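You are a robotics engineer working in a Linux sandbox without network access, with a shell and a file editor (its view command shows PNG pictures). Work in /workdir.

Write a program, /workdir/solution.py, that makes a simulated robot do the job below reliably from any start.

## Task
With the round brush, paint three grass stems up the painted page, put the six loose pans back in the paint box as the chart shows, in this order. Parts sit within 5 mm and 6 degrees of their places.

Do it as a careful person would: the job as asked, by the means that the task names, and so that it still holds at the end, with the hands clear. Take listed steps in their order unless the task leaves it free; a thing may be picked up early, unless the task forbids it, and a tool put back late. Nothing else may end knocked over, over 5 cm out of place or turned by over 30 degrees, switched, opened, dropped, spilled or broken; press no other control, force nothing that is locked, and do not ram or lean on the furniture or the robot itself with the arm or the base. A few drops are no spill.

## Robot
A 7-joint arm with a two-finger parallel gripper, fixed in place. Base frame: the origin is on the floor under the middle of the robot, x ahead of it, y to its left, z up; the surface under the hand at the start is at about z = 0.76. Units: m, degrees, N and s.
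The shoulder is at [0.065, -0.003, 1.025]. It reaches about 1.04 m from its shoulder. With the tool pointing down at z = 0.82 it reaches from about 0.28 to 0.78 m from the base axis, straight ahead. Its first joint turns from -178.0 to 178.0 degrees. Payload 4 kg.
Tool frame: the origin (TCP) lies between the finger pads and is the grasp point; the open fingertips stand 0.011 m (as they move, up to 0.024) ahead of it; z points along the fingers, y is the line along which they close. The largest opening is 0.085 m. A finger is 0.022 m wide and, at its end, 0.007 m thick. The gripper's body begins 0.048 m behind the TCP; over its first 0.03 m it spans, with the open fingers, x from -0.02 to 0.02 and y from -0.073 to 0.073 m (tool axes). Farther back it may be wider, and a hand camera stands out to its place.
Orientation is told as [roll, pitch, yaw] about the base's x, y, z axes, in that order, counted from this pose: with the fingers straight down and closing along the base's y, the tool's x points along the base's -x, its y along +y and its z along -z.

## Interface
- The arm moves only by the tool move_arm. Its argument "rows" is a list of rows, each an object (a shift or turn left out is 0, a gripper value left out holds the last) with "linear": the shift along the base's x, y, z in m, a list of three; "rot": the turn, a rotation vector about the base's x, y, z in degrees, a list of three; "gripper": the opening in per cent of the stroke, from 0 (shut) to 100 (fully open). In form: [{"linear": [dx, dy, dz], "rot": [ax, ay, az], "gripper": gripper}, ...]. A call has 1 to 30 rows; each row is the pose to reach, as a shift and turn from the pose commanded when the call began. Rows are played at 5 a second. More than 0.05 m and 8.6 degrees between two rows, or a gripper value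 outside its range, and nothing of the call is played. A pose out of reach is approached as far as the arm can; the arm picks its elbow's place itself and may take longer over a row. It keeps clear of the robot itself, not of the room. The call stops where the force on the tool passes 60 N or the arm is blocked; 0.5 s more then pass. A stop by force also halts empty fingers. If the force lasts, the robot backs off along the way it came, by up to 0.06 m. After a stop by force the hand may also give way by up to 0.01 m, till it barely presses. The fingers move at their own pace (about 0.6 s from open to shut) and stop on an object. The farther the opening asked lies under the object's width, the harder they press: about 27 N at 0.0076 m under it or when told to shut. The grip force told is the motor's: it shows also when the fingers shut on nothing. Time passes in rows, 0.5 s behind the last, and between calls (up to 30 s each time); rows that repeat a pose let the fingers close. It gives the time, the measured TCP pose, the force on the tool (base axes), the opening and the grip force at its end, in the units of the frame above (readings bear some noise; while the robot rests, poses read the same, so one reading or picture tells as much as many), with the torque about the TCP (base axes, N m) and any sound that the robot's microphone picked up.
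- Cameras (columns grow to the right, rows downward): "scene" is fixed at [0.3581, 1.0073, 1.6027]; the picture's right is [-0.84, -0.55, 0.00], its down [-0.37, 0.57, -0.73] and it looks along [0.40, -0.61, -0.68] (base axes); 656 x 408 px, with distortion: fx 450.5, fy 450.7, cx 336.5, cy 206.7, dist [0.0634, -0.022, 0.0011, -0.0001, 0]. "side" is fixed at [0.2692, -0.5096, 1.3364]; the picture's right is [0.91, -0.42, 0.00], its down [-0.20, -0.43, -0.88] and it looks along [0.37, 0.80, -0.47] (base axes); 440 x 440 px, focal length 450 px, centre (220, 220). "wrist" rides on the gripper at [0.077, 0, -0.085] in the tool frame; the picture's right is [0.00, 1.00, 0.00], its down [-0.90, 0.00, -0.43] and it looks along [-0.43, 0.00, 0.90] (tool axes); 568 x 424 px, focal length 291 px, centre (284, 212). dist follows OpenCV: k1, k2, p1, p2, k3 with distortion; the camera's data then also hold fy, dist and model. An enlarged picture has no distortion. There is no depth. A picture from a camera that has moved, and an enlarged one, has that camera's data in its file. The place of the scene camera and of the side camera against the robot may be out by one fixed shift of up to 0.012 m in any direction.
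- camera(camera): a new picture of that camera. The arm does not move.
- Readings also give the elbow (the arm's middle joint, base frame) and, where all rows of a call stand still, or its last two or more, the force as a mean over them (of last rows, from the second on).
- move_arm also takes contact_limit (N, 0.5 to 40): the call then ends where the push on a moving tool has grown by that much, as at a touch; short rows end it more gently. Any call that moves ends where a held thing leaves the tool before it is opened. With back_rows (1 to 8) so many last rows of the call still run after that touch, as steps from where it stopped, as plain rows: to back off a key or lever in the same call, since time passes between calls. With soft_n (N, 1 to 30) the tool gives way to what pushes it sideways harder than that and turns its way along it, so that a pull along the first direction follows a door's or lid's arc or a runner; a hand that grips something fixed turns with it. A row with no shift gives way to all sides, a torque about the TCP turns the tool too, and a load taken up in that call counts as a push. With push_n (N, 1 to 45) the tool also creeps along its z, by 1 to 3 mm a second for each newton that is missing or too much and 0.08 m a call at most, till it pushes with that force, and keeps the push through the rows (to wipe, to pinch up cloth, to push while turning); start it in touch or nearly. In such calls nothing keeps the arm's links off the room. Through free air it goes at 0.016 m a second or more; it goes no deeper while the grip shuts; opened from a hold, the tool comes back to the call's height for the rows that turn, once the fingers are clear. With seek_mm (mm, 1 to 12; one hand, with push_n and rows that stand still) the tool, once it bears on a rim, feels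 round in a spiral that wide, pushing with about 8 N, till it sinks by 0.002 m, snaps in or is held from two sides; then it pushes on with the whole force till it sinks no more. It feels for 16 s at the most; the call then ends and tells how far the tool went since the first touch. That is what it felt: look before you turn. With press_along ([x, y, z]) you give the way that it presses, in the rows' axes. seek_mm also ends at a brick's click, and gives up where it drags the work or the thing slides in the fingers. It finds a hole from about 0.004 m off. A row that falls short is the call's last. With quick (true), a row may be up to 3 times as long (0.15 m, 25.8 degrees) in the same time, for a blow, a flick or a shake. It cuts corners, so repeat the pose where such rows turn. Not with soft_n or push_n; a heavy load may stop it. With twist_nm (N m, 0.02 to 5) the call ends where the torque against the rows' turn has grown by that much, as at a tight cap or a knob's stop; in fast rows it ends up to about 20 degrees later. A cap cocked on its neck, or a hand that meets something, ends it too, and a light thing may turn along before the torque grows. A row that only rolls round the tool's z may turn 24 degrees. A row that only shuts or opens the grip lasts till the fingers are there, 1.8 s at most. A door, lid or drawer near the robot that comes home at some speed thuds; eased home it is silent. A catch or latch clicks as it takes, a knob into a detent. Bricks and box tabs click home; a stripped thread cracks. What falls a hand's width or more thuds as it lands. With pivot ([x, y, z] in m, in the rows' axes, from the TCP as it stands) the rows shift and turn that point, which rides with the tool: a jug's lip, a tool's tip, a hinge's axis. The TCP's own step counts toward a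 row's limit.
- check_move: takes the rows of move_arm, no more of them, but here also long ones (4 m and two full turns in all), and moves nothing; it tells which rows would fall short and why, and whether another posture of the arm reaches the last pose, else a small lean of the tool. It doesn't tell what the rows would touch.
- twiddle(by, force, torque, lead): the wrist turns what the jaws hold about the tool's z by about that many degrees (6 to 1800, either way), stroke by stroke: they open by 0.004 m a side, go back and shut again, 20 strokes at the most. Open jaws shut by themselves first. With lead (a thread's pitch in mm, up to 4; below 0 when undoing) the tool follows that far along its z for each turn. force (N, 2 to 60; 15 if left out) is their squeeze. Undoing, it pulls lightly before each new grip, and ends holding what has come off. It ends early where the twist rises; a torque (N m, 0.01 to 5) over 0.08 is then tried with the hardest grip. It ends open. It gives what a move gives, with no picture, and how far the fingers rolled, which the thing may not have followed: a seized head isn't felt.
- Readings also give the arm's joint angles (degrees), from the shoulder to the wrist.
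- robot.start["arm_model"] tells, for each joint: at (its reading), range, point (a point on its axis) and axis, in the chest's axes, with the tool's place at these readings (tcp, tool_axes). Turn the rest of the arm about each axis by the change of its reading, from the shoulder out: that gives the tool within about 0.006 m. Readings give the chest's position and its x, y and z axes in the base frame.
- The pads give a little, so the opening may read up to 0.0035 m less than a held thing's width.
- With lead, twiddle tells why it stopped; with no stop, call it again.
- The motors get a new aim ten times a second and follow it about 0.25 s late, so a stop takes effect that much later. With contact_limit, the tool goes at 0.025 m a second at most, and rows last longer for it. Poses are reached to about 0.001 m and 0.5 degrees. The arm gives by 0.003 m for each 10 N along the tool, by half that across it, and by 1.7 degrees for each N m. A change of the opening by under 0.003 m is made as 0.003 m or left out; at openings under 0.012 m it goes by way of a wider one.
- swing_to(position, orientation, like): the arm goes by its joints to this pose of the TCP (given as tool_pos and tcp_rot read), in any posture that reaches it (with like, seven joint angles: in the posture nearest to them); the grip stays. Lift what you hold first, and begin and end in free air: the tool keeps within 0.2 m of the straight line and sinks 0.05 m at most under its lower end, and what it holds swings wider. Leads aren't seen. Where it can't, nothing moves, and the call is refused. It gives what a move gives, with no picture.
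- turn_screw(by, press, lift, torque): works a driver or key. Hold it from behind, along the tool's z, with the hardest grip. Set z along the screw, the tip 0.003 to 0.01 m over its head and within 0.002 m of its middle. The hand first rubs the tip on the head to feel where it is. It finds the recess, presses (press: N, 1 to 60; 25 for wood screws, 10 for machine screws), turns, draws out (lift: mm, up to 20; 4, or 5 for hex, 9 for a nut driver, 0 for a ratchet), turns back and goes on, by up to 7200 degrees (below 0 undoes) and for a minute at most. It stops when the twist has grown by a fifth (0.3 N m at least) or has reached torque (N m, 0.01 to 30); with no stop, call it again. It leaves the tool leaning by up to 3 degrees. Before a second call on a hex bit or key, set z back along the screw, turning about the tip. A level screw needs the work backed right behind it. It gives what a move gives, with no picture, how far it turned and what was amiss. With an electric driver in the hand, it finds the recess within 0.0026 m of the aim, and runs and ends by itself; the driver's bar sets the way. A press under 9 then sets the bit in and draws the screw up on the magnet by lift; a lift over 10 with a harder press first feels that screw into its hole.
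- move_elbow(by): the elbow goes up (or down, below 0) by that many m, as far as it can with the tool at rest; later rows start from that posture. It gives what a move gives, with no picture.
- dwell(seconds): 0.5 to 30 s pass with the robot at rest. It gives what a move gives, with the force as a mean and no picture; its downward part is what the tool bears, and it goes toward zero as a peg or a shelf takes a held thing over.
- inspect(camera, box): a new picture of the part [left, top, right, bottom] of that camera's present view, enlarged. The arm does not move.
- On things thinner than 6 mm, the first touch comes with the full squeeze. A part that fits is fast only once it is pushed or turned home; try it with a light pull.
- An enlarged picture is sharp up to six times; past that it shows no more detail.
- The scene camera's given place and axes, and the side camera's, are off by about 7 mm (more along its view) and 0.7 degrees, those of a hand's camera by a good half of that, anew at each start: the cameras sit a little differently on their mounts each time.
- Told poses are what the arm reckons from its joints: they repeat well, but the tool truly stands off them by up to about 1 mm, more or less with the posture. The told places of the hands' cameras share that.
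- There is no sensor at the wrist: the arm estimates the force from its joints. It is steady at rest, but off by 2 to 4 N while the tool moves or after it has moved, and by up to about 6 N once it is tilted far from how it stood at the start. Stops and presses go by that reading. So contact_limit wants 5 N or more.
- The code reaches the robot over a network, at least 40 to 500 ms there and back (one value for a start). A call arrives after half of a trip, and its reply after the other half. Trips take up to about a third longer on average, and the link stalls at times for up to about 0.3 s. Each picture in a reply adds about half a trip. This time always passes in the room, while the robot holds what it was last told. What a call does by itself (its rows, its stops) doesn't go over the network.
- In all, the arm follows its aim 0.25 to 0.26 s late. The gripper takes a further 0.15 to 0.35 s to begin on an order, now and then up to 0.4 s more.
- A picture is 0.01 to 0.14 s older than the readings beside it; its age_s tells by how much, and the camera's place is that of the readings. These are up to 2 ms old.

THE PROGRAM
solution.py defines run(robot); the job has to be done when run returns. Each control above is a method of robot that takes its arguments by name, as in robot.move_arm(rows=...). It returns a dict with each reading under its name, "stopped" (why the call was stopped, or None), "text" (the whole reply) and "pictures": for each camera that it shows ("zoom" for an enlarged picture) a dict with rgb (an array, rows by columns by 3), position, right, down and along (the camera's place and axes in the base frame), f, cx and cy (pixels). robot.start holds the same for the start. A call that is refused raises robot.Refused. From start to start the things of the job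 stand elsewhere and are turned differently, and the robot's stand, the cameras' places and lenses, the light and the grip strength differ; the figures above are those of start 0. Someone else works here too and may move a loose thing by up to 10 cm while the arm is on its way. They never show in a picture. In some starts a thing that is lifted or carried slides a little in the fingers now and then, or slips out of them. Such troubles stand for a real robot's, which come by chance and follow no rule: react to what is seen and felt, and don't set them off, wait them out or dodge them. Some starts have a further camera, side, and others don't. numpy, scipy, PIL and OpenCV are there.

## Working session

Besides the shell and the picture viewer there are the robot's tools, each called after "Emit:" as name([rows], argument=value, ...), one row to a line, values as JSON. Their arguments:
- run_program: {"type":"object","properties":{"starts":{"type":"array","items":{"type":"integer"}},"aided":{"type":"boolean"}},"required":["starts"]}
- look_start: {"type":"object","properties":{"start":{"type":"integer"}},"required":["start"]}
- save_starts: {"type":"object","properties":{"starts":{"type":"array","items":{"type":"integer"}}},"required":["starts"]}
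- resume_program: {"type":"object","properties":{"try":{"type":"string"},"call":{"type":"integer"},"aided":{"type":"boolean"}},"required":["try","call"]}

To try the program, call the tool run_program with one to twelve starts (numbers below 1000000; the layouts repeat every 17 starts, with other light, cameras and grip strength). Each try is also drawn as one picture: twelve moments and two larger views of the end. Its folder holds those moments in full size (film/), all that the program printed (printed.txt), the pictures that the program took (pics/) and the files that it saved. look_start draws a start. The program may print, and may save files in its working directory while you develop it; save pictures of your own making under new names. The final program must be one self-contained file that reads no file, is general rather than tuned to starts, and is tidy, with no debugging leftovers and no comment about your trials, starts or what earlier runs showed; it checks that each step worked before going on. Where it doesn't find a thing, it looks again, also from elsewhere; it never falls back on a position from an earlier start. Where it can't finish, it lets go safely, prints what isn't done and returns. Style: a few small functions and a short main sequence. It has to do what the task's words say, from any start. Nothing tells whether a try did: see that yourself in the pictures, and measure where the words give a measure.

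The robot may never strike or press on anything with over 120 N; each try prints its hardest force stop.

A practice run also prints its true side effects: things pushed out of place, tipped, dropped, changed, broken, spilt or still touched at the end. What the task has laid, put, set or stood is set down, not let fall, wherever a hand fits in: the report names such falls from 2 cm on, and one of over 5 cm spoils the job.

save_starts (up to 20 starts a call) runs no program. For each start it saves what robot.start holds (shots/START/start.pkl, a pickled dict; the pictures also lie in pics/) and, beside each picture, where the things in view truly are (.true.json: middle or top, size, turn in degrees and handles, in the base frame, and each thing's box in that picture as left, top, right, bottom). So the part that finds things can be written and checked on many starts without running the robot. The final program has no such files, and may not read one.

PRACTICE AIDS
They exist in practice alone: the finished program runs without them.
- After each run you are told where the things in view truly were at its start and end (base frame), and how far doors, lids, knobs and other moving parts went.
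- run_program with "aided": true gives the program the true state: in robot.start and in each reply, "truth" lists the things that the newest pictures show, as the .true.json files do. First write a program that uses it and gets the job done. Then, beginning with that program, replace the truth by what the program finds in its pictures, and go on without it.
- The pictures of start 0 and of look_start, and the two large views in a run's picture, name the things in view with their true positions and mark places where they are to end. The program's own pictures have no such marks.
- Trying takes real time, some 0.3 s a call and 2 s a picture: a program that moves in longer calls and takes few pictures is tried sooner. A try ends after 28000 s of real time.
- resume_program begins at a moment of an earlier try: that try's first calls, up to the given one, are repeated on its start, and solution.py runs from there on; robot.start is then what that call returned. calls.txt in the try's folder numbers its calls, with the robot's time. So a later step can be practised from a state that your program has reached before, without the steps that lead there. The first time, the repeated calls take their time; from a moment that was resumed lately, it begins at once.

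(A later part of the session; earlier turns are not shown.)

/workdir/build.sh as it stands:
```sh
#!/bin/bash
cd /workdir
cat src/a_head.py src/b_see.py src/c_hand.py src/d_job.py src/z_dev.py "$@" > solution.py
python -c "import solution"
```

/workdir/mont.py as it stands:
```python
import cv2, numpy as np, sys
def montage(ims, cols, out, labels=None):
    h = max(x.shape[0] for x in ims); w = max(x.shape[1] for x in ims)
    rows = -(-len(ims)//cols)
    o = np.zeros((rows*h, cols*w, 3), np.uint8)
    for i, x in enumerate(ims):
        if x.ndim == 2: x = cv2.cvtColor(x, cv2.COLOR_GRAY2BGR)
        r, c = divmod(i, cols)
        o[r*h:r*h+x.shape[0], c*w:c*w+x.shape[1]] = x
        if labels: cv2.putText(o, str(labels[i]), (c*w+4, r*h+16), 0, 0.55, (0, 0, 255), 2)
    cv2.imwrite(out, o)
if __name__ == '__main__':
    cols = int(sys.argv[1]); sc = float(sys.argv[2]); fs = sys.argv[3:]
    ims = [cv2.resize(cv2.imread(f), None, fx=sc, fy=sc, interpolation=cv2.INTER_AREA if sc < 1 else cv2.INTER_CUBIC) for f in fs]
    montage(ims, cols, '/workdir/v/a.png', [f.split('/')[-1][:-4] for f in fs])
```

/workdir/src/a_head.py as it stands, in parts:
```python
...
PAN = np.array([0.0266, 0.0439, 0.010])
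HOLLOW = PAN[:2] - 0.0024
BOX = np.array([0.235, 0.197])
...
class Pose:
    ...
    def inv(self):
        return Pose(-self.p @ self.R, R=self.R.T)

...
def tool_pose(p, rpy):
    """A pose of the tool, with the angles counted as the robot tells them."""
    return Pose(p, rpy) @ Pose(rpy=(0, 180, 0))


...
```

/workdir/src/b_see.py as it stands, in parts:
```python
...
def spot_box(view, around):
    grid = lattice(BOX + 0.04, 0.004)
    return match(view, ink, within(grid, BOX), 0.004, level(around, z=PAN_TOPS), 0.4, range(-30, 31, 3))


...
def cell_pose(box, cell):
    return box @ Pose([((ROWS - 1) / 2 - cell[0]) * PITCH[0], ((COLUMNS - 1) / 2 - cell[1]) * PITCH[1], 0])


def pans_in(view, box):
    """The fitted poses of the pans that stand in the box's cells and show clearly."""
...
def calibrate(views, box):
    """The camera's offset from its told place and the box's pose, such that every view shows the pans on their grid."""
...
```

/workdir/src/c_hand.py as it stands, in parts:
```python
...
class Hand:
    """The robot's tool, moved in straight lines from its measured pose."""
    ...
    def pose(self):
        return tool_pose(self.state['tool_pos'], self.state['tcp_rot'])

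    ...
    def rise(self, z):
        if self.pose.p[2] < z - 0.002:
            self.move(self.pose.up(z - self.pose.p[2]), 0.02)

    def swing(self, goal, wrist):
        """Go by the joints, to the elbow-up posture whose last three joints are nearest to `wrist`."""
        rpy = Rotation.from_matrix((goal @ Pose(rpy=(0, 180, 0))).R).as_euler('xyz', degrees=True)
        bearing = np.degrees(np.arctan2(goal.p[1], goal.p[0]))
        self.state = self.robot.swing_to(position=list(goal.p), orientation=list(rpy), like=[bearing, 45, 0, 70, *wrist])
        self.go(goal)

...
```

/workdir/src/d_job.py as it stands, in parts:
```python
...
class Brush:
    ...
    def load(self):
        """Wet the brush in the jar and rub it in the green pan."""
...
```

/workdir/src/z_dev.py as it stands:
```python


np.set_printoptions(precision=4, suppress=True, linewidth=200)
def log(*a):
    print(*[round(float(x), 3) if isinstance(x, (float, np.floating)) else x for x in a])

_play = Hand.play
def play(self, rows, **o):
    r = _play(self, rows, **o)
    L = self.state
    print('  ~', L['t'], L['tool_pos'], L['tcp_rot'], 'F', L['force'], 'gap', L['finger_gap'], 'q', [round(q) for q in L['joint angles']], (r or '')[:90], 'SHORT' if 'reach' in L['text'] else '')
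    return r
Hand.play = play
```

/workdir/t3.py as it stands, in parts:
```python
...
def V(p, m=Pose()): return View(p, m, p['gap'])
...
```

```bash
cd /workdir && python - <<'E'
import json,glob
for s in (0,1,5):
    f=glob.glob(f'shots/{s}/pics/*scene.true.json')+glob.glob(f'shots/{s}/*scene.true.json')
    t=json.load(open(f[0]))
    t=t if isinstance(t,list) else list(t.values())[0]
    for x in t: print(s,{k:v for k,v in x.items() if k!='box'})
E
grep '^  ~' runs/014_start0/printed.txt | sed -n 18,75p | cut -c1-170
```

```text
  ~ 64.7 [0.664, 0.1597, 0.97] [0.0, 19.9, -165.3] F [-0.1, -2.3, -0.7] gap 0.0116 q [12, 33, -5, 79, 4, 48, -3]  
  ~ 67.2 [0.762, 0.183, 0.9799] [0.9, 73.1, -164.1] F [1.7, -5.4, 0.5] gap 0.0116 q [17, 41, 4, 110, 3, -44, -4]  
  ~ 68.0 [0.7604, 0.1909, 0.9763] [1.0, 72.9, -164.0] F [1.1, -5.3, 0.3] gap 0.0116 q [18, 41, 4, 110, 1, -44, -3]  
  ~ 69.5 [0.8468, 0.0985, 0.9758] [-1.0, 72.8, -165.9] F [1.5, -4.8, 0.9] gap 0.0116 q [2, 47, -1, 95, 21, -36, -13]  
  ~ 71.2 [0.9326, 0.0081, 0.977] [-0.6, 73.0, -165.8] F [0.1, -4.1, 0.4] gap 0.0116 q [-12, 56, -12, 73, 45, -24, -27]  
  ~ 73.3 [0.9327, 0.0075, 0.8722] [1.1, 73.1, -164.2] F [0.4, -5.6, 0.6] gap 0.0116 q [-10, 66, -7, 73, 36, -34, -18]  
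  ~ 77.8 [0.9329, 0.0078, 0.9768] [-0.4, 72.9, -165.2] F [0.7, -4.5, -0.3] gap 0.0116 q [-13, 56, -12, 73, 46, -24, -28]  
  ~ 79.8 [0.7607, 0.1893, 0.9761] [-0.1, 73.0, -165.0] F [1.0, -5.3, 0.3] gap 0.0116 q [17, 41, 2, 110, 1, -44, -2]  
  ~ 81.1 [0.7607, 0.1916, 0.8902] [-0.1, 73.1, -165.0] F [0.9, -5.2, 0.8] gap 0.0116 q [17, 53, 2, 110, 0, -56, -2]  
  ~ 82.3 [0.7594, 0.1912, 0.857] [-0.1, 73.0, -165.3] F [0.7, -4.1, 0.1] gap 0.0116 q [18, 57, 4, 109, 0, -59, -3]  
  ~ 87.7 [0.7601, 0.1915, 0.8496] [-0.1, 73.2, -165.4] F [1.1, -4.8, 1.8] gap 0.0116 q [18, 58, 4, 109, 0, -60, -3] stopped in row 24: the force on the tool changed by as
  ~ 93.1 [0.7597, 0.1908, 0.8498] [0.0, 73.1, -165.3] F [0.0, -6.6, -0.9] gap 0.0116 q [18, 58, 4, 109, 0, -60, -3]  
  ~ 98.6 [0.7605, 0.1912, 0.8498] [0.0, 73.1, -165.3] F [-1.6, -4.8, 0.3] gap 0.0116 q [18, 58, 3, 109, 0, -60, -3]  
  ~ 99.8 [0.7604, 0.1906, 0.8997] [-0.1, 73.0, -165.4] F [-0.9, -5.9, 0.1] gap 0.0116 q [18, 51, 3, 110, 0, -54, -3]  
  ~ 101.9 [0.6073, 0.2862, 0.9198] [0.7, 72.9, -109.0] F [1.1, -5.7, -1.2] gap 0.0116 q [-3, 50, -6, 106, 80, -62, -23]  
  ~ 103.5 [0.6388, 0.3778, 0.8897] [0.0, 73.0, -105.1] F [0.5, -6.2, -0.6] gap 0.0116 q [5, 58, -9, 93, 80, -57, -29]  
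  ~ 104.5 [0.6397, 0.3763, 0.858] [0.0, 73.1, -105.2] F [-1.2, -3.9, 0.2] gap 0.0116 q [4, 62, -9, 92, 79, -57, -26]  
  ~ 109.8 [0.6395, 0.3769, 0.8503] [0.2, 73.1, -105.0] F [1.6, -4.6, 1.5] gap 0.0116 q [4, 63, -9, 92, 79, -57, -25] stopped in row 23: the force on the tool changed by a
  ~ 110.7 [0.6388, 0.3765, 0.8501] [0.3, 73.2, -104.8] F [1.4, -6.3, 2.7] gap 0.0116 q [4, 63, -9, 92, 78, -57, -24]  
  ~ 115.9 [0.7729, 0.3821, 0.8501] [-1.5, 72.8, -106.1] F [-1.8, -4.3, 4.6] gap 0.0116 q [7, 74, -4, 56, 92, -60, -54]  
  ~ 117.2 [0.7727, 0.3818, 0.8883] [-0.9, 72.5, -105.6] F [1.4, -4.0, 0.2] gap 0.0116 q [7, 70, -3, 57, 93, -60, -57]  
  ~ 118.9 [0.6078, 0.2861, 0.9207] [0.8, 73.1, -109.5] F [2.7, -5.6, -2.4] gap 0.0116 q [-4, 50, -8, 107, 79, -61, -23]  
  ~ 121.3 [0.7605, 0.1912, 0.9755] [-0.5, 73.1, -165.3] F [-0.1, -5.0, -0.6] gap 0.0116 q [28, 42, 18, 110, 7, -45, -16]  
  ~ 122.8 [0.8474, 0.0992, 0.9759] [-0.5, 73.1, -165.2] F [-1.0, -4.7, 1.1] gap 0.0116 q [12, 47, 15, 95, 26, -40, -28]  
  ~ 124.6 [0.9325, 0.0072, 0.9746] [-0.8, 76.0, -165.8] F [0.2, -4.7, -0.4] gap 0.0116 q [-2, 57, 10, 75, 42, -37, -39]  
  ~ 126.6 [0.9321, 0.0076, 0.873] [1.6, 76.2, -163.6] F [0.9, -6.0, 0.6] gap 0.0116 q [0, 67, 12, 74, 32, -45, -30]  
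  ~ 131.1 [0.9323, 0.0066, 0.9741] [0.3, 75.6, -164.9] F [0.0, -3.8, -1.7] gap 0.0116 q [-1, 56, 11, 75, 42, -37, -39]  
  ~ 133.2 [0.7596, 0.1907, 0.9755] [-0.2, 76.2, -165.5] F [0.4, -7.2, 0.3] gap 0.0116 q [27, 44, 17, 112, 4, -50, -13]  
  ~ 134.4 [0.7611, 0.1905, 0.8886] [-0.3, 76.3, -165.0] F [1.2, -5.2, 1.2] gap 0.0116 q [26, 56, 16, 110, 2, -62, -14]  
  ~ 135.7 [0.7604, 0.1914, 0.8574] [0.3, 75.6, -164.4] F [2.2, -6.4, 1.0] gap 0.0116 q [26, 60, 15, 109, 1, -64, -14]  
  ~ 141.4 [0.7604, 0.1916, 0.8485] [0.2, 76.0, -164.4] F [-0.3, -6.4, 3.3] gap 0.0116 q [26, 61, 15, 109, 0, -65, -14] stopped in row 25: the force on the tool changed by
  ~ 147.0 [0.7601, 0.1911, 0.8485] [0.4, 76.0, -164.3] F [0.8, -7.2, 2.4] gap 0.0116 q [26, 61, 15, 109, 0, -65, -13]  
  ~ 152.6 [0.7606, 0.1908, 0.8485] [0.4, 76.0, -164.3] F [0.3, -7.3, 0.0] gap 0.0116 q [25, 61, 15, 109, 0, -65, -13]  
  ~ 153.9 [0.7597, 0.191, 0.898] [0.3, 75.8, -164.4] F [1.7, -5.7, -0.1] gap 0.0116 q [25, 54, 15, 111, 2, -60, -13]  
  ~ 156.0 [0.6061, 0.3258, 0.9186] [-0.8, 75.9, -110.9] F [1.0, -6.8, -0.4] gap 0.0116 q [14, 52, 13, 107, 68, -76, -25]  
  ~ 157.6 [0.6386, 0.4174, 0.8902] [0.6, 76.0, -104.6] F [-0.1, -6.3, 0.6] gap 0.0116 q [21, 60, 11, 92, 66, -71, -31]  
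  ~ 158.6 [0.6366, 0.4161, 0.8566] [-0.6, 76.3, -105.8] F [0.4, -4.7, -0.1] gap 0.0116 q [20, 64, 10, 91, 65, -72, -28]  
  ~ 163.4 [0.6366, 0.4159, 0.8487] [-0.5, 76.3, -105.7] F [-0.9, -5.5, 2.4] gap 0.0116 q [20, 65, 10, 91, 64, -72, -28] stopped in row 21: the force on the tool changed b
  ~ 164.3 [0.6376, 0.4165, 0.8488] [-0.1, 75.7, -104.7] F [-1.1, -6.6, 0.8] gap 0.0116 q [21, 64, 11, 90, 65, -72, -29]  
  ~ 169.5 [0.7716, 0.4224, 0.8488] [-0.6, 76.3, -105.4] F [-3.0, -5.3, 3.4] gap 0.0116 q [17, 76, 12, 54, 74, -67, -53]  
  ~ 170.9 [0.7716, 0.4217, 0.8862] [0.0, 76.1, -105.0] F [-0.2, -5.9, 0.5] gap 0.0116 q [17, 72, 14, 56, 74, -68, -55]  
  ~ 172.8 [0.6064, 0.3263, 0.9193] [0.4, 76.0, -109.5] F [0.2, -5.4, -1.2] gap 0.0116 q [14, 52, 13, 107, 68, -76, -25]  
  ~ 175.1 [0.7598, 0.1906, 0.9758] [-1.0, 75.9, -166.1] F [-1.5, -7.3, 1.9] gap 0.0116 q [29, 44, 20, 112, 5, -50, -17]  
  ~ 176.6 [0.8472, 0.0988, 0.9742] [1.3, 76.0, -163.8] F [1.2, -2.4, 0.1] gap 0.0116 q [13, 49, 17, 96, 22, -45, -26]  
  ~ 178.3 [0.9318, 0.0075, 0.9744] [0.1, 78.9, -164.7] F [0.0, -4.7, -0.1] gap 0.0116 q [0, 58, 15, 76, 37, -43, -38]  
  ~ 180.3 [0.9322, 0.0075, 0.8705] [0.1, 78.9, -165.3] F [2.0, -5.2, 1.2] gap 0.0116 q [1, 69, 15, 74, 28, -50, -30]  
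  ~ 184.9 [0.9322, 0.0075, 0.9737] [-1.7, 78.4, -166.6] F [0.9, -4.6, -1.2] gap 0.0116 q [0, 58, 15, 76, 38, -42, -39]  
  ~ 186.9 [0.7595, 0.1901, 0.9737] [1.1, 78.5, -163.9] F [2.5, -5.9, 0.0] gap 0.0116 q [27, 45, 17, 112, 3, -55, -13]  
  ~ 188.2 [0.761, 0.1903, 0.889] [0.0, 79.1, -164.9] F [0.5, -7.0, 1.5] gap 0.0116 q [26, 58, 16, 111, 0, -66, -14]  
  ~ 189.2 [0.7603, 0.1911, 0.8554] [0.1, 79.0, -164.8] F [-1.2, -3.3, 1.1] gap 0.0116 q [26, 62, 16, 109, -1, -69, -14]  
  ~ 195.2 [0.7606, 0.1915, 0.8471] [0.1, 79.1, -164.8] F [2.1, -6.1, 1.7] gap 0.0116 q [26, 64, 15, 109, -1, -70, -14] stopped in row 26: the force on the tool changed by
  ~ 200.6 [0.76, 0.1899, 0.8471] [0.5, 79.0, -164.4] F [-0.4, -5.6, 3.1] gap 0.0116 q [26, 64, 15, 109, -1, -70, -14]  
  ~ 206.1 [0.7599, 0.1911, 0.8468] [0.6, 79.0, -164.4] F [0.0, -8.0, 2.1] gap 0.0116 q [26, 64, 15, 109, -1, -70, -13]  
  ~ 207.3 [0.7596, 0.1907, 0.8966] [0.1, 78.9, -164.7] F [1.3, -3.5, -2.2] gap 0.0116 q [26, 56, 15, 111, 0, -65, -13]  
  ~ 209.4 [0.6041, 0.3668, 0.9185] [0.3, 78.4, -109.8] F [1.0, -4.9, -1.1] gap 0.0116 q [20, 54, 15, 106, 61, -78, -24]  
  ~ 211.1 [0.636, 0.4558, 0.8872] [-0.8, 78.9, -105.8] F [0.0, -6.4, 0.3] gap 0.0116 q [25, 62, 12, 89, 60, -72, -31]  
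  ~ 212.1 [0.6359, 0.4564, 0.8555] [-0.7, 79.0, -105.8] F [1.7, -5.5, 0.7] gap 0.0116 q [25, 66, 12, 88, 59, -74, -29]  
  ~ 217.7 [0.6365, 0.4565, 0.8475] [-0.6, 79.0, -105.6] F [0.9, -5.1, 2.5] gap 0.0116 q [25, 67, 12, 88, 59, -74, -28] stopped in row 24: the force on the tool changed byTraceback (most recent call last):
  File "<stdin>", line 6, in <module>
TypeError: 'float' object is not iterable
```

```bash
cd /workdir && f=$(ls shots/0/*/*scene.true.json shots/0/*scene.true.json 2>/dev/null | head -1); echo $f; head -c 1500 $f; echo; python - <<'E'
import json,glob
for s in range(17):
    f=glob.glob(f'shots/{s}/**/*scene.true.json',recursive=True)[0]
    t=json.load(open(f))
    L=[v for v in t.values() if isinstance(v,list) and v and isinstance(v[0],dict)][0] if isinstance(t,dict) else t
    print(s,[(x['name'][:7],x['centre'][:2],x.get('yaw')) for x in L if 'pan' not in x['name']], sorted(x['name'][:5] for x in L if 'pan' in x['name'] and x['centre'][2]<0.7665))
E
ls -R shots/0 | head -20
```

```text
shots/0/pics/000_scene.true.json
{"time_s": 0.0, "things": [{"name": "round brush", "centre": [0.621, 0.456, 0.775], "size": [0.182, 0.012, 0.012], "yaw": 92.0, "tilt": 1, "foot_top_z": [0.767, 0.782], "box": [353, 269, 392, 327]}, {"name": "painted page", "centre": [0.759, 0.466, 0.769], "handles": [[0.653, 0.359, 0.769]], "moves": "turns", "axis": [-1.0, -0.04, 0.0], "pivot": [0.754, 0.576, 0.766], "now": -0.0, "shut_open": [0.0, 180.0], "box": [241, 225, 394, 340]}, {"name": "orange paint pan", "centre": [0.573, 0.05, 0.765], "size": [0.044, 0.027, 0.01], "yaw": 12.0, "tilt": 0, "foot_top_z": [0.76, 0.77], "box": [454, 199, 472, 211]}, {"name": "scarlet paint pan", "centre": [0.548, 0.296, 0.765], "size": [0.044, 0.027, 0.01], "yaw": -12.0, "tilt": 0, "foot_top_z":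 [0.76, 0.77], "box": [423, 258, 444, 276]}, {"name": "olive green paint pan", "centre": [0.566, 0.225, 0.765], "size": [0.044, 0.027, 0.01], "yaw": -17.0, "tilt": 0, "foot_top_z": [0.76, 0.77], "box": [429, 237, 449, 254]}, {"name": "lemon yellow paint pan", "centre": [0.545, -0.017, 0.765], "size": [0.044, 0.027, 0.01], "yaw": 3.0, "tilt": 0, "foot_top_z": [0.76, 0.77], "box": [473, 188, 491, 201]}, {"name": "sky blue paint pan", "centre": [0.547, 0.358, 0.765], "size": [0.044, 0.027, 0.01], "yaw": -24.0, "tilt": 0, "foot_top_z": [0.76, 0.77], "box": [412, 275, 433, 295]}, {"name": "mint green paint pan", "centre": [0.581, 0.135, 0.765], "size": [0.044, 0.027, 0.01], "yaw": -4.0, "tilt": 0, "foot_top_z": [0.76, 0.77], "box": [437, 214, 458, 22
0 [('round b', [0.621, 0.456], 92.0), ('painted', [0.759, 0.466], None)] ['lemon', 'mint ', 'olive', 'orang', 'scarl', 'sky b']
1 [('round b', [0.586, 0.405], 88.0), ('painted', [0.724, 0.405], None)] ['lemon', 'mint ', 'olive', 'orang', 'scarl', 'sky b']
2 [('round b', [0.521, 0.507], 85.0), ('painted', [0.659, 0.5], None)] ['lemon', 'mint ', 'olive', 'orang', 'scarl', 'sky b']
3 [('round b', [0.584, 0.388], 90.0), ('painted', [0.722, 0.393], None)] ['lemon', 'mint ', 'olive', 'orang', 'scarl', 'sky b']
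4 [('round b', [0.577, 0.461], 88.0), ('painted', [0.715, 0.461], None)] ['lemon', 'mint ', 'olive', 'orang', 'scarl', 'sky b']
5 [('round b', [0.635, 0.494], 90.0), ('painted', [0.773, 0.499], None), ('postcar', [0.665, -0.045], -94.0), ('mop bru', [0.738, 0.048], 1.0), ('flat wa', [0.73, 0.075], -2.0), ('paint r', [0.67, -0.265], None)] ['lemon', 'mint ', 'olive', 'orang', 'scarl', 'sky b']
6 [('round b', [0.581, 0.344], 89.0), ('painted', [0.719, 0.347], None)] ['lemon', 'mint ', 'olive', 'orang', 'scarl', 'sky b']
7 [('round b', [0.635, 0.457], 88.0), ('painted', [0.773, 0.458], None)] ['lemon', 'mint ', 'olive', 'orang', 'scarl', 'sky b']
8 [('round b', [0.519, 0.4], 93.0), ('painted', [0.657, 0.412], None), ('postcar', [0.565, -0.145], -94.0), ('flat wa', [0.63, -0.025], -2.0), ('mop bru', [0.638, -0.052], 1.0)] ['lemon', 'mint ', 'olive', 'orang', 'scarl', 'sky b']
9 [('round b', [0.516, 0.447], 87.0), ('painted', [0.655, 0.445], None)] ['lemon', 'mint ', 'olive', 'orang', 'scarl', 'sky b']
10 [('round b', [0.63, 0.353], 87.0), ('painted', [0.768, 0.35], None)] ['lemon', 'mint ', 'olive', 'orang', 'scarl', 'sky b']
11 [('round b', [0.615, 0.497], 92.0), ('painted', [0.753, 0.507], None), ('postcar', [0.665, -0.045], -94.0), ('mop bru', [0.738, 0.048], 1.0), ('flat wa', [0.73, 0.075], -2.0)] ['lemon', 'mint ', 'olive', 'orang', 'scarl', 'sky b']
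12 [('round b', [0.514, 0.425], 90.0), ('painted', [0.652, 0.431], None)] ['lemon', 'mint ', 'olive', 'orang', 'scarl', 'sky b']
13 [('round b', [0.51, 0.37], 90.0), ('painted', [0.648, 0.376], None)] ['lemon', 'mint ', 'olive', 'orang', 'scarl', 'sky b']
14 [('round b', [0.566, 0.549], 88.0), ('painted', [0.705, 0.549], None), ('postcar', [0.615, 0.005], -94.0), ('mop bru', [0.688, 0.098], 1.0), ('flat wa', [0.68, 0.125], -2.0)] ['lemon', 'mint ', 'olive', 'orang', 'scarl', 'sky b']
15 [('round b', [0.532, 0.516], 88.0), ('painted', [0.671, 0.516], None), ('postcar', [0.565, -0.045], -94.0), ('flat wa', [0.63, 0.075], -2.0), ('mop bru', [0.638, 0.048], 1.0)] ['lemon', 'mint ', 'olive', 'orang', 'scarl', 'sky b']
16 [('round b', [0.633, 0.436], 89.0), ('painted', [0.771, 0.438], None)] ['lemon', 'mint ', 'olive', 'orang', 'scarl', 'sky b']
shots/0:
pics
start.pkl

shots/0/pics:
000_scene.json
000_scene.png
000_scene.true.json
000_side.json
000_side.png
000_side.true.json
000_wrist.json
000_wrist.png
000_wrist.true.json
```

```bash
cd /workdir && sed -n '/^cell (np.int64(1)/,/^seated/p' runs/014_start0/printed.txt | cut -c1-170; sed -n '/^stem 0.68$/,/^cell/p' runs/014_start0/printed.txt | cut -c1-200|head -20; P=runs/014_start0/pics; python mont.py 2 1 $P/144_wrist.png $P/148_zoom.png $P/182_wrist.png $P/022_wrist.png
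```

```text
cell (np.int64(1), np.int64(0))
  ~ 255.9 [0.5729, 0.0504, 0.8299] [-0.2, 20.0, -77.7] F [0.5, -1.7, 0.7] gap 0.0848 q [-28, 52, -40, 84, 14, 57, 93]  
  ~ 257.6 [0.5729, 0.0501, 0.8307] [-0.2, 19.9, -77.9] F [1.4, -4.2, 0.0] gap 0.056 q [-27, 52, -40, 84, 14, 57, 93]  
pan [0.5727 0.0501 0.77  ] 101.753 0.536 9.2
  ~ 259.7 [0.5729, 0.0501, 0.8307] [-0.2, 19.9, -77.9] F [1.3, -4.2, -0.1] gap 0.0848 q [-27, 52, -40, 84, 14, 57, 93]  
  ~ 261.0 [0.5739, 0.0497, 0.88] [0.0, 19.7, -77.9] F [0.2, -1.9, -1.5] gap 0.0848 q [-28, 48, -42, 81, 12, 63, 93]  
  ~ 264.3 [0.5554, 0.0515, 0.9789] [0.0, 0.3, 179.9] F [1.1, -1.6, -0.6] gap 0.0848 q [0, 29, -9, 81, 5, 70, -10]  
  ~ 267.9 [0.5742, 0.049, 0.8306] [-0.2, 20.0, -78.0] F [0.0, -2.3, 1.0] gap 0.0848 q [-28, 53, -42, 84, 15, 57, 92]  
  ~ 269.6 [0.574, 0.049, 0.8304] [-0.2, 19.9, -78.2] F [0.1, -2.5, 0.9] gap 0.056 q [-28, 53, -42, 84, 15, 57, 92]  
pan [0.5729 0.0502 0.77  ] 101.702 0.607 9.118
  ~ 270.9 [0.5731, 0.0502, 0.7959] [0.2, 20.1, -78.0] F [1.2, -2.7, 0.4] gap 0.056 q [-28, 56, -41, 86, 16, 52, 92]  
  ~ 272.2 [0.5733, 0.0497, 0.7914] [0.2, 20.1, -78.0] F [0.1, -3.8, 2.1] gap 0.056 q [-28, 56, -40, 86, 17, 52, 92]  
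  ~ 273.8 [0.5734, 0.0498, 0.7915] [0.2, 20.1, -78.0] F [-0.8, -3.6, 4.5] gap 0.0436 q [-28, 56, -40, 86, 17, 52, 92]  
  ~ 274.9 [0.5733, 0.0501, 0.8173] [0.2, 20.1, -78.0] F [0.5, -3.0, -1.6] gap 0.0436 q [-28, 54, -42, 85, 16, 55, 92]  
  ~ 278.4 [0.7656, 0.2439, 0.8148] [0.4, 19.7, 174.4] F [-0.1, -3.5, 0.5] gap 0.0436 q [28, 61, 14, 54, -3, 49, -28]  
held [ 2.14  0.9  -2.02] [-0.5  4.3  0.1] 0.821
     [-1  0] [26.7 -0. ] -5.4 0.5
     [-1  1] [ 26.9 -44.3] -5.7 0.5
     [0 1] [  0.2 -45.2] -5.4 0.43
     [1 1] [-26.5 -44.2] -5.4 0.93
  ~ 280.1 [0.8132, 0.2368, 0.8192] [-8.5, 23.9, 170.7] F [0.2, -2.7, -0.8] gap 0.0436 q [22, 62, 9, 52, -6, 42, -23]  
  ~ 280.9 [0.8115, 0.2351, 0.8097] [-8.1, 24.3, 170.8] F [0.6, -5.0, 0.1] gap 0.0436 q [22, 62, 9, 54, -6, 40, -23]  
  ~ 281.8 [0.8115, 0.2363, 0.8094] [-8.5, 23.9, 170.7] F [1.8, -3.0, 0.0] gap 0.0436 q [22, 62, 9, 53, -6, 40, -23]  
  ~ 282.6 [0.812, 0.2354, 0.8093] [-8.1, 24.3, 170.8] F [0.9, -3.7, 0.7] gap 0.0436 q [22, 62, 9, 53, -6, 40, -23]  
  ~ 283.6 [0.812, 0.2364, 0.8095] [-8.1, 24.2, 170.8] F [-0.3, -4.1, -0.9] gap 0.0436 q [22, 62, 9, 53, -6, 40, -24]  
  ~ 284.4 [0.8123, 0.2364, 0.8102] [-8.5, 23.9, 170.7] F [1.0, -3.8, 0.5] gap 0.0436 q [22, 62, 9, 53, -6, 40, -23]  
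  ~ 288.1 [0.8129, 0.2359, 0.8056] [-8.5, 24.2, 170.7] F [-0.4, -4.2, 3.9] gap 0.0436 q [22, 62, 9, 53, -6, 39, -23]  
in False [ 0.8792 -0.0083 10.8665]
  ~ 289.6 [0.8123, 0.2353, 0.8028] [-8.1, 23.9, 171.4] F [-1.2, -5.1, -1.1] gap 0.0484 q [22, 63, 9, 53, -6, 40, -23]  
  ~ 290.6 [0.8123, 0.2355, 0.8245] [-8.1, 23.9, 171.4] F [0.7, -1.8, -0.7] gap 0.0484 q [22, 61, 9, 52, -6, 42, -23]  
seated [1.6 0.4 0.3] 5.1 1.6 0.857
stem 0.68
  ~ 229.2 [0.7614, 0.183, 0.9802] [-0.1, 73.0, -165.6] F [-1.5, -6.0, 1.5] gap 0.0116 q [31, 42, 24, 110, 9, -45, -21]  
  ~ 231.6 [0.6642, 0.1584, 0.9696] [-0.3, 20.1, -164.9] F [0.6, -3.4, 0.2] gap 0.0116 q [3, 34, -20, 79, 15, 49, -10]  
  ~ 235.3 [0.6238, 0.3717, 0.8954] [0.0, -14.3, 91.5] F [-1.7, -2.4, -0.6] gap 0.0116 q [28, 53, 0, 53, -14, 69, -111]  
  ~ 236.7 [0.6236, 0.4668, 0.8167] [0.0, -14.4, 91.5] F [-1.7, -3.4, -1.1] gap 0.0116 q [35, 66, 2, 39, -15, 68, -118]  
  ~ 241.3 [0.6223, 0.4669, 0.7989] [0.1, -14.4, 91.5] F [-1.8, -0.2, 1.3] gap 0.0116 q [35, 67, 2, 41, -15, 66, -118] stopped in row 19: the force on the tool changed by as much as was asked; the comm
  ~ 243.0 [0.6223, 0.4669, 0.799] [0.1, -14.4, 91.5] F [-2.0, -0.1, 1.4] gap 0.0304 q [35, 67, 2, 41, -15, 66, -118]  
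  ~ 245.0 [0.6222, 0.467, 0.9196] [0.1, -14.3, 91.4] F [-0.7, -2.1, 0.0] gap 0.0304 q [35, 62, 3, 28, -15, 82, -122]  
  ~ 246.8 [0.6222, 0.4671, 0.9209] [0.1, -14.4, 91.5] F [-1.9, -2.5, -0.5] gap 0.0848 q [35, 62, 3, 28, -15, 82, -122]  
  ~ 250.4 [0.6648, 0.158, 0.97] [0.1, 20.2, -165.2] F [0.1, -2.2, 0.4] gap 0.0848 q [7, 34, -13, 79, 10, 48, -7]  
  ~ 252.1 [0.5319, 0.1999, 1.0599] [-0.1, 0.2, -180.0] F [1.3, -1.8, 0.2] gap 0.0848 q [17, 29, -10, 66, 5, 85, -26]  
[[129.   3.  70.  18. 160.  55.]
 [145.  19.  87.   8. 144.  71.]
 [ 32. 158.  90. 177.  41. 115.]
 [ 12. 115.  47. 133.  84.  73.]
 [ 73.  54.  15.  72. 145.  29.]
 [ 86.  41.  29.  59. 159.  17.]]
cell (np.int64(1), np.int64(0))
```

```bash
cd /workdir && cat > ex11.py <<'E'


def run(robot):
    hand = Hand(robot)
    hand.rise(1.0)
    g = tool_pose([0.80, 0.2, 0.86], (0, 20, 175))
    hand.swing(g, (0, 60, -20))
    cmd = np.zeros(3); base = hand.pose.p.copy()
    def step(d, n=1, hold=0, **o):
        nonlocal cmd
        d = np.array(d)/1000
        rows = [{'linear': list(d*(k+1)/n)} for k in range(n)] + [{'linear': list(d)}]*hold
        hand.state = robot.move_arm(rows=rows, **o); cmd = cmd + d
        print(d*1000, n, hold, o, 'err', ((hand.pose.p-base-cmd)*1000).round(1), hand.state['tcp_rot'], hand.state['force'], hand.state['t'])
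    for k in range(3): step([0,0,0])
    for k in range(8): step([0.3,0,0])
    for k in range(8): step([-0.3,0,0])
    for k in range(8): step([0,0.3,0])
    for k in range(8): step([0,-0.3,0])
    for k in range(10): step([0,0,-1])
    step([0,0,10])
    for k in range(5): step([0,0,-2],4,contact_limit=5)
    step([0,0,10],1,5)
    for k in range(5): step([0,0,-2],1,5)
    step([0,0,10],1,10)
    for k in range(3): step([0,0,0],1,10)
    for k in range(4):
        step([0,0,-6],1); step([0,0,6],1)
E
./build.sh ex11.py
```

```text
(no output)
```

Emit:
run_program(starts=[0], aided=true)

```text
start 0: the program ran to its end; ended at 85 s after 71 calls; force stops 0; side effects: none; picture: runs/015_start0/film.png
truly, at the start (base frame, m): round brush middle [0.621, 0.456, 0.775], turned 92.0 degrees; painted page middle [0.759, 0.466, 0.769], turned to -0.0 degrees (shut 0.0, open 180.0); orange paint pan middle [0.573, 0.05, 0.765], turned 12.0 degrees; scarlet paint pan middle [0.548, 0.296, 0.765], turned -12.0 degrees; olive green paint pan middle [0.566, 0.225, 0.765], turned -17.0 degrees; lemon yellow paint pan middle [0.545, -0.017, 0.765], turned 3.0 degrees; sky blue paint pan middle [0.547, 0.358, 0.765], turned -24.0 degrees; mint green paint pan middle [0.581, 0.135, 0.765], turned -4.0 degrees
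truly, at the end (base frame, m): round brush middle [0.621, 0.456, 0.775], turned 92.0 degrees; painted page middle [0.759, 0.466, 0.769], turned to -0.0 degrees (shut 0.0, open 180.0); orange paint pan middle [0.573, 0.05, 0.765], turned 12.0 degrees; scarlet paint pan middle [0.548, 0.296, 0.765], turned -12.0 degrees; olive green paint pan middle [0.566, 0.225, 0.765], turned -17.0 degrees; lemon yellow paint pan middle [0.545, -0.017, 0.765], turned 3.0 degrees; sky blue paint pan middle [0.547, 0.358, 0.765], turned -24.0 degrees; mint green paint pan middle [0.581, 0.135, 0.765], turned -4.0 degrees; sap green paint pan middle [0.811, 0.193, 0.768], turned -95.0 degrees; grass green paint pan middle [0.784, 0.196, 0.768], turned -95.0 degrees; deep green paint pan middle [0.838, 0.192, 0.768], turned -95.0 degrees; lime green paint pan middle [0.757, 0.201, 0.768], turned -95.0 degrees; pale blue paint pan middle [0.807, 0.149, 0.768], turned -95.0 degrees; gamboge yellow paint pan middle [0.842, 0.236, 0.768], turned -95.0 degrees; red paint pan middle [0.761, 0.246, 0.768], turned -95.0 degrees; indigo paint pan middle [0.834, 0.147, 0.768], turned -95.0 degrees
truly, parts that move: painted page turns from 0 (shut) to 180 (open) degrees: -0 at the start, -0 to -0 on the way, -0 at the end
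] [1.0, -2.4, 1.0] 42.6
[ 0.  0. -1.] 1 0 {} err [ 0.4 -0.   0.3] [0.0, 20.1, 174.7] [0.0, -3.4, 2.6] 43.5
[ 0.  0. -1.] 1 0 {} err [ 0.2 -0.   0.1] [0.0, 20.1, 174.7] [0.3, -2.4, 3.4] 44.3
[ 0.  0. -1.] 1 0 {} err [ 0.1 -0.1  0.9] [0.1, 20.1, 174.7] [0.5, -2.4, 3.5] 45.2
[ 0.  0. -1.] 1 0 {} err [ 0.4 -0.2  0.3] [0.1, 20.1, 174.7] [0.4, -3.7, 2.4] 46.0
[ 0.  0. -1.] 1 0 {} err [ 0.4 -0.1  0.5] [0.0, 20.2, 174.7] [1.6, -2.6, 2.6] 46.9
[ 0.  0. 10.] 1 0 {} err [0.6 0.3 0.2] [0.1, 20.1, 174.7] [0.3, -1.2, -0.3] 47.8
[ 0.  0. -2.] 4 0 {'contact_limit': 5} err [0.5 0.1 0. ] [0.1, 20.1, 174.7] [1.0, -1.7, 0.5] 49.2
[ 0.  0. -2.] 4 0 {'contact_limit': 5} err [ 0.5  0.4 -0. ] [0.1, 20.1, 174.7] [-0.2, -2.4, 2.2] 50.7
[ 0.  0. -2.] 4 0 {'contact_limit': 5} err [0.4 0.3 0.2] [0.1, 20.1, 174.7] [0.7, -3.5, 1.3] 52.1
[ 0.  0. -2.] 4 0 {'contact_limit': 5} err [0.7 0.2 0.3] [0.1, 20.1, 174.7] [1.1, -4.3, 1.5] 53.6
[ 0.  0. -2.] 4 0 {'contact_limit': 5} err [0.7 0.4 0.5] [0.1, 20.1, 174.7] [-0.2, -4.2, 2.0] 55.0
[ 0.  0. 10.] 1 5 {} err [-0.1  0.4  0.5] [0.1, 20.1, 174.7] [-0.2, -2.6, -1.5] 56.9
[ 0.  0. -2.] 1 5 {} err [-0.1  0.3  0.8] [0.0, 20.1, 174.7] [1.0, -2.7, -0.1] 58.7
[ 0.  0. -2.] 1 5 {} err [-0.1  0.2  0.9] [0.0, 20.1, 174.7] [-0.2, -3.8, 0.2] 60.6
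[ 0.  0. -2.] 1 5 {} err [0.1 0.2 0.3] [0.1, 20.1, 174.7] [1.2, -2.8, 0.2] 62.5
[ 0.  0. -2.] 1 5 {} err [0.2 0.3 0.7] [0.1, 20.1, 174.7] [1.5, -3.2, 1.9] 64.3
[ 0.  0. -2.] 1 5 {} err [ 0.2 -0.   0.8] [0.0, 20.1, 174.7] [0.0, -3.9, 0.6] 66.2
[ 0.  0. 10.] 1 10 {} err [-0.4  0.4  0.9] [0.1, 20.1, 174.7] [-0.1, -3.6, 1.2] 69.1
[0. 0. 0.] 1 10 {} err [-0.4  0.4  0.9] [0.1, 20.1, 174.7] [-0.1, -3.5, 1.1] 71.9
[0. 0. 0.] 1 10 {} err [-0.4  0.4  0.9] [0.1, 20.1, 174.7] [-0.1, -3.5, 1.2] 74.8
[0. 0. 0.] 1 10 {} err [-0.4  0.4  0.9] [0.1, 20.1, 174.7] [-0.1, -3.5, 1.3] 77.7
[ 0.  0. -6.] 1 0 {} err [ 0.1  0.5 -0. ] [0.0, 20.1, 174.7] [0.6, -1.6, -0.2] 78.5
[0. 0. 6.] 1 0 {} err [-0.1  0.2  0.6] [0.1, 20.1, 174.7] [-0.2, -3.4, -0.6] 79.4
[ 0.  0. -6.] 1 0 {} err [0.1 0.6 0.4] [0.0, 20.1, 174.7] [-0.1, -2.0, -0.1] 80.2
[0. 0. 6.] 1 0 {} err [ 0.4 -0.3  0.9] [0.1, 20.2, 174.7] [0.3, -2.7, -1.2] 81.1
[ 0.  0. -6.] 1 0 {} err [ 0.3 -0.3 -0. ] [0.1, 20.1, 174.7] [-1.0, -3.1, 0.9] 81.9
[0. 0. 6.] 1 0 {} err [ 0.1 -0.1  1.4] [0.0, 20.2, 174.7] [0.6, -2.8, -0.7] 82.8
[ 0.  0. -6.] 1 0 {} err [ 0.3 -0.  -0. ] [0.1, 20.1, 174.7] [1.0, -3.6, 1.7] 83.6
[0. 0. 6.] 1 0 {} err [ 0.2 -0.   1.4] [0.0, 20.2, 174.7] [0.8, -2.6, -0.3] 84.5
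```

```bash
cd /workdir && cat runs/015_start0/printed.txt | cut -c1-130 | head -45; cat t3.py | head -30
```

```text
  ~ 8.4 [0.7999, 0.2004, 0.8599] [0.1, 20.1, 174.7] F [0.7, -3.9, 0.9] gap 0.0852 q [26, 61, 23, 46, -15, 57, -17]  
[0. 0. 0.] 1 0 {} err [0.  0.3 0.8] [0.0, 20.1, 174.7] [-0.6, -3.1, 0.1] 9.2
[0. 0. 0.] 1 0 {} err [0.  0.2 0.7] [0.1, 20.1, 174.7] [-0.6, -3.0, 0.1] 10.1
[0. 0. 0.] 1 0 {} err [0.  0.2 0.7] [0.1, 20.1, 174.7] [-0.6, -3.0, 0.0] 11.0
[0.3 0.  0. ] 1 0 {} err [-0.3  0.2  0.7] [0.1, 20.1, 174.7] [-0.7, -2.9, 0.2] 11.8
[0.3 0.  0. ] 1 0 {} err [-0.6  0.2  0.7] [0.1, 20.1, 174.7] [-0.7, -3.0, 0.2] 12.7
[0.3 0.  0. ] 1 0 {} err [0.6 0.  0.5] [0.1, 20.1, 174.7] [-0.5, -3.8, 0.0] 13.5
[0.3 0.  0. ] 1 0 {} err [0.2 0.  0.7] [0.1, 20.1, 174.7] [-0.4, -3.6, 0.0] 14.4
[0.3 0.  0. ] 1 0 {} err [-0.1  0.   0.6] [0.1, 20.1, 174.7] [-0.4, -3.6, 0.1] 15.2
[0.3 0.  0. ] 1 0 {} err [-0.4  0.1  0.6] [0.1, 20.1, 174.7] [-0.4, -3.6, 0.0] 16.1
[0.3 0.  0. ] 1 0 {} err [0.2 0.4 0.5] [0.1, 20.1, 174.7] [0.3, -3.9, 1.5] 17.0
[0.3 0.  0. ] 1 0 {} err [-0.1  0.5  0.6] [0.1, 20.1, 174.7] [0.2, -3.9, 1.4] 17.9
[-0.3  0.   0. ] 1 0 {} err [0.2 0.5 0.7] [0.1, 20.1, 174.7] [0.4, -3.9, 1.5] 18.7
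[-0.3  0.   0. ] 1 0 {} err [0.5 0.5 0.6] [0.1, 20.1, 174.7] [0.2, -3.8, 1.4] 19.5
[-0.3  0.   0. ] 1 0 {} err [0.1 0.1 0.6] [0.0, 20.1, 174.7] [-0.6, -3.2, 0.7] 20.4
[-0.3  0.   0. ] 1 0 {} err [0.4 0.1 0.6] [0.1, 20.1, 174.7] [-0.6, -3.2, 0.6] 21.2
[-0.3  0.   0. ] 1 0 {} err [0.7 0.  0.5] [0.1, 20.1, 174.7] [-0.5, -3.3, 0.7] 22.1
[-0.3  0.   0. ] 1 0 {} err [1.  0.  0.6] [0.1, 20.1, 174.7] [-0.6, -3.3, 0.6] 23.0
[-0.3  0.   0. ] 1 0 {} err [-0.4  0.3  0.5] [0.0, 20.1, 174.7] [0.7, -3.4, 1.8] 23.8
[-0.3  0.   0. ] 1 0 {} err [0.1 0.2 0.5] [0.1, 20.1, 174.7] [0.7, -3.5, 1.7] 24.7
[0.  0.3 0. ] 1 0 {} err [ 0.1 -0.1  0.5] [0.1, 20.1, 174.7] [0.7, -3.5, 1.8] 25.5
[0.  0.3 0. ] 1 0 {} err [ 0.1 -0.4  0.6] [0.1, 20.1, 174.7] [0.8, -3.4, 1.8] 26.4
[0.  0.3 0. ] 1 0 {} err [0.5 0.9 0.8] [0.0, 20.2, 174.7] [0.5, -3.4, 0.7] 27.2
[0.  0.3 0. ] 1 0 {} err [0.4 0.4 0.3] [0.1, 20.1, 174.7] [0.6, -3.5, 0.8] 28.1
[0.  0.3 0. ] 1 0 {} err [0.4 0.1 0.5] [0.0, 20.1, 174.7] [0.6, -3.5, 0.7] 28.9
[0.  0.3 0. ] 1 0 {} err [ 0.4 -0.2  0.4] [0.1, 20.1, 174.7] [0.6, -3.4, 0.6] 29.8
[0.  0.3 0. ] 1 0 {} err [ 0.4 -0.5  0.4] [0.1, 20.1, 174.7] [0.5, -3.5, 0.7] 30.6
[0.  0.3 0. ] 1 0 {} err [-0.3  0.1  0.6] [0.1, 20.1, 174.7] [-0.1, -3.8, -0.8] 31.5
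[ 0.  -0.3  0. ] 1 0 {} err [-0.2  0.3  0.7] [0.0, 20.1, 174.7] [0.0, -3.8, -0.9] 32.4
[ 0.  -0.3  0. ] 1 0 {} err [ 0.5 -0.2  0.9] [0.0, 20.1, 174.7] [-0.5, -4.1, -0.6] 33.2
[ 0.  -0.3  0. ] 1 0 {} err [0.4 0.1 0.6] [0.1, 20.1, 174.7] [-0.5, -3.9, -0.6] 34.0
[ 0.  -0.3  0. ] 1 0 {} err [0.4 0.5 0.8] [0.0, 20.1, 174.7] [-0.4, -3.9, -0.5] 34.9
[ 0.  -0.3  0. ] 1 0 {} err [0.4 0.7 0.7] [0.1, 20.1, 174.7] [-0.3, -4.1, -0.6] 35.8
[ 0.  -0.3  0. ] 1 0 {} err [ 0.1 -0.3  0.5] [0.0, 20.1, 174.7] [-0.1, -3.6, 0.3] 36.6
[ 0.  -0.3  0. ] 1 0 {} err [0.4 0.6 0.1] [0.1, 20.1, 174.7] [-0.2, -4.1, 1.7] 37.5
[ 0.  -0.3  0. ] 1 0 {} err [0.8 0.3 0.2] [0.0, 20.1, 174.7] [0.1, -3.0, 0.3] 38.3
[ 0.  0. -1.] 1 0 {} err [ 0.4  0.3 -0.1] [0.1, 20.1, 174.7] [0.6, -3.6, 0.4] 39.2
[ 0.  0. -1.] 1 0 {} err [0.4 0.2 0.6] [0.1, 20.1, 174.7] [0.6, -3.5, 0.5] 40.0
[ 0.  0. -1.] 1 0 {} err [ 0.4 -0.1  0.9] [0.1, 20.1, 174.7] [1.5, -2.6, 1.9] 40.9
[ 0.  0. -1.] 1 0 {} err [ 0.2 -0.   0.3] [0.1, 20.1, 174.7] [1.3, -3.4, 0.7] 41.7
[ 0.  0. -1.] 1 0 {} err [ 0.3 -0.   0.3] [0.1, 20.1, 174.7] [1.0, -2.4, 1.0] 42.6
[ 0.  0. -1.] 1 0 {} err [ 0.4 -0.   0.3] [0.0, 20.1, 174.7] [0.0, -3.4, 2.6] 43.5
[ 0.  0. -1.] 1 0 {} err [ 0.2 -0.   0.1] [0.0, 20.1, 174.7] [0.3, -2.4, 3.4] 44.3
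[ 0.  0. -1.] 1 0 {} err [ 0.1 -0.1  0.9] [0.1, 20.1, 174.7] [0.5, -2.4, 3.5] 45.2
[ 0.  0. -1.] 1 0 {} err [ 0.4 -0.2  0.3] [0.1, 20.1, 174.7] [0.4, -3.7, 2.4] 46.0
import pickle, time, sys
exec(open('src/a_head.py').read() + open('src/b_see.py').read())
np.set_printoptions(precision=4, suppress=True)
def load(s, run='011'): return pickle.load(open(f'runs/{run}_start{s}/out.pkl', 'rb'))
def V(p, m=Pose()): return View(p, m, p['gap'])
def tr(p, n): 
    t = [t for t in p['truth'] if t['name'] == n]
    return t[0] if t else None
if __name__ == '__main__':
  for s in (0,1,3,5,8,10,13,14,16):
    D = load(s); v = V(D['survey']); t0 = time.time()
    box, sb = spot_box(v, (0.7, 0.2)); t1 = time.time()
    page, sp = spot_page(v, level((0.7, 0.3, PAPER)), 0.35, range(-24, 25, 3)); t2 = time.time()
    jar, sj = spot_jar(v, (0.75, 0.2), 0.45)
    print(s, 'box', box.p[:2], round(box.yaw), round(sb, 2), 'page', page.p[:2] - tr(D['survey'], 'painted page')['centre'][:2], round(page.yaw), round(sp, 2), 'jar', jar.p[:2] - box.p[:2], round(sj, 2), round(t1-t0, 1), round(t2-t1, 1))
    v = V(D['page']); page, sp = spot_page(v, page, 0.02, np.arange(-4, 4.1, 1)); B = tr(D['survey'], 'round brush')
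    t0 = time.time()
    br, sbr = spot_brush(v, page.up(0.006), 0.26, range(0, 180, 4), 0.002)
    res = [spot_brush(v, br, 0.03, np.arange(-3, 3.1, 0.5) + f, 0.001) for f in (0, 180)]
    print('    page', page.p[:2] - tr(D['survey'], 'painted page')['centre'][:2], round(page.yaw), round(sp, 2), 'brush', B['yaw'], round(sbr, 2), [(b.p[:2] - B['centre'][:2], round(b.yaw, 1), round(float(sc), 3)) for b, sc in res], round(time.time()-t0, 1))
    if s not in (3, 5):
        j2, sj = spot_jar(V(D['jar']), jar.p, 0.05); print('    jar', j2.p[:2] - jar.p[:2], round(sj, 2))
```

```bash
cd /workdir && sed -i 's/^HOLLOW = PAN\[:2\] - 0.0024/HOLLOW = np.array([0.02442, 0.04105])/' src/a_head.py && ./build.sh && cat > t10.py <<'E'
from t3 import *
def log(*a): pass
for s in (0,1,8,10,13,14,16):
    D = load(s); v = V(D['survey'])
    box, sb = spot_box(v, (0.7, 0.2))
    views=[V(D[k]) for k in ('box1','box2','box3')]
    mount, box = calibrate(views, box)
    for v in views: v.camera = v.camera @ mount
    off=np.full((3,8,4,3),np.nan)
    for k,v in enumerate(views):
        for c,p in pans_in(v,box).items(): off[k][c]=[*(cell_pose(box,c).inv()(p.p)[:2]*1000), p.yaw-box.yaw]
    m=np.nanmedian(off,0)
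    print(s, (mount.p*1000).round(1), np.isfinite(off[...,0]).sum())
    if s in (0,1,13): print(np.hstack([m[...,0],m[...,1],m[...,2]]).round(1))
E
python t10.py 2>/dev/null
```

```text
(no output)
```

```bash
cd /workdir && sed -i 's/^def log(\*a): pass/import t3; t3.log = lambda *a: None/' t10.py && python t10.py 2>&1 | tail -50
```

```text
/workdir/t10.py:12: RuntimeWarning: All-NaN slice encountered
  m=np.nanmedian(off,0)
0 [ 1.4 -1.4  1.1] 58
[[-0.1 -0.1  0.1  0.  -1.  -0.7 -0.4 -0.1  0.3  0.   0.3  0.3]
 [ nan -0.  -0.1  0.1  nan -1.8 -0.6 -0.1  nan  0.3  0.1  0.4]
 [ nan -0.   nan  0.1  nan -1.3  nan -1.3  nan  0.3  nan  0.2]
 [-0.2 -0.1  nan  0.1  1.4  1.2  nan -0.1  0.1  0.1  nan  0.1]
 [-0.2  0.  -0.   0.1  1.4  1.  -0.2 -0.2  0.2  0.1  0.2  0.2]
 [-0.2  nan -0.   0.1 -0.6  nan -0.4  0.2  0.1  nan  0.1  0.2]
 [-0.2  nan  0.   0.1  1.2  nan -0.4 -0.6  0.1  nan  0.2  0.1]
 [ 0.1 -0.   0.   0.4  0.2  0.9  0.9  1.5 -0.1  0.3  0.1  0.2]]
1 [-1.2 -0.2  1.8] 63
[[-0.2 -0.   0.1  0.1 -1.  -0.7 -0.5 -0.1  0.3  0.1  0.2  0.3]
 [ nan -0.   0.   0.2  nan -1.5 -0.6  0.1  nan  0.2  0.1  0.3]
 [ nan -0.   nan  0.1  nan -1.   nan -1.   nan  0.2  nan -0. ]
 [-0.2 -0.   nan  0.2  1.6  1.2  nan  0.1  0.1  0.1  nan  0.1]
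 [-0.2 -0.   0.1 -0.   1.6  1.1 -0.3 -0.  -0.   0.2  0.2  0.2]
 [-0.2  nan  0.1  0.2 -0.6  nan -0.2  0.5  0.2  nan -0.1  0.1]
 [-0.1  nan  0.2  0.1  1.4  nan -0.3 -0.6  0.   nan  0.2 -0.1]
 [-0.1  0.1  0.2  0.1  0.2  0.9  1.   1.8  0.   0.3 -0.2  0.2]]
8 [ 1.8  0.6 -6.9] 63
10 [-0.3  0.8  5.3] 62
13 [-1.1  1.  -3.6] 64
[[-0.  -0.1  0.2 -0.  -0.9 -0.6 -0.4 -0.1  0.7  0.3  0.5  0.6]
 [ nan -0.1 -0.1  0.2  nan -1.7 -0.5  0.2  nan  0.6  0.5  0.5]
 [ nan -0.1  nan  0.   nan -1.2  nan -1.1  nan  0.4  nan  0.5]
 [-0.2 -0.1  nan  0.2  1.5  1.4  nan -0.2  0.4  0.5  nan  0.5]
 [-0.3 -0.1  0.   0.1  1.8  1.2 -0.6  0.1  0.5  0.4  0.5 -0.4]
 [-0.1  nan  0.1  0.1 -0.7  nan -0.1  0.5  0.5  nan  0.5  0.6]
 [-0.1  nan -0.   0.2  1.2  nan -0.  -0.8  0.6  nan  0.1  0.4]
 [-0.1  0.  -0.2  0.4  0.1  1.   1.1  1.6  0.4  0.7  0.5  0.6]]
14 [ 0.9 -1.4 -3.2] 66
16 [-2.6  2.5  8.2] 57
```

```bash
cd /workdir && python - <<'E'
import cv2
a=cv2.imread('runs/014_start0/film/11_334s.png'); b=cv2.imread('runs/014_start0/film/00_0s.png'); print(a.shape)
k=a.shape[1]/656
def c(x): return cv2.resize(x[int(215*k):int(350*k),int(230*k):int(410*k)],None,fx=3.5/k,fy=3.5/k,interpolation=cv2.INTER_CUBIC)
cv2.imwrite('v/b.png',cv2.hconcat([c(b),c(a)]))
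E
```

```text
(400, 640, 3)
```

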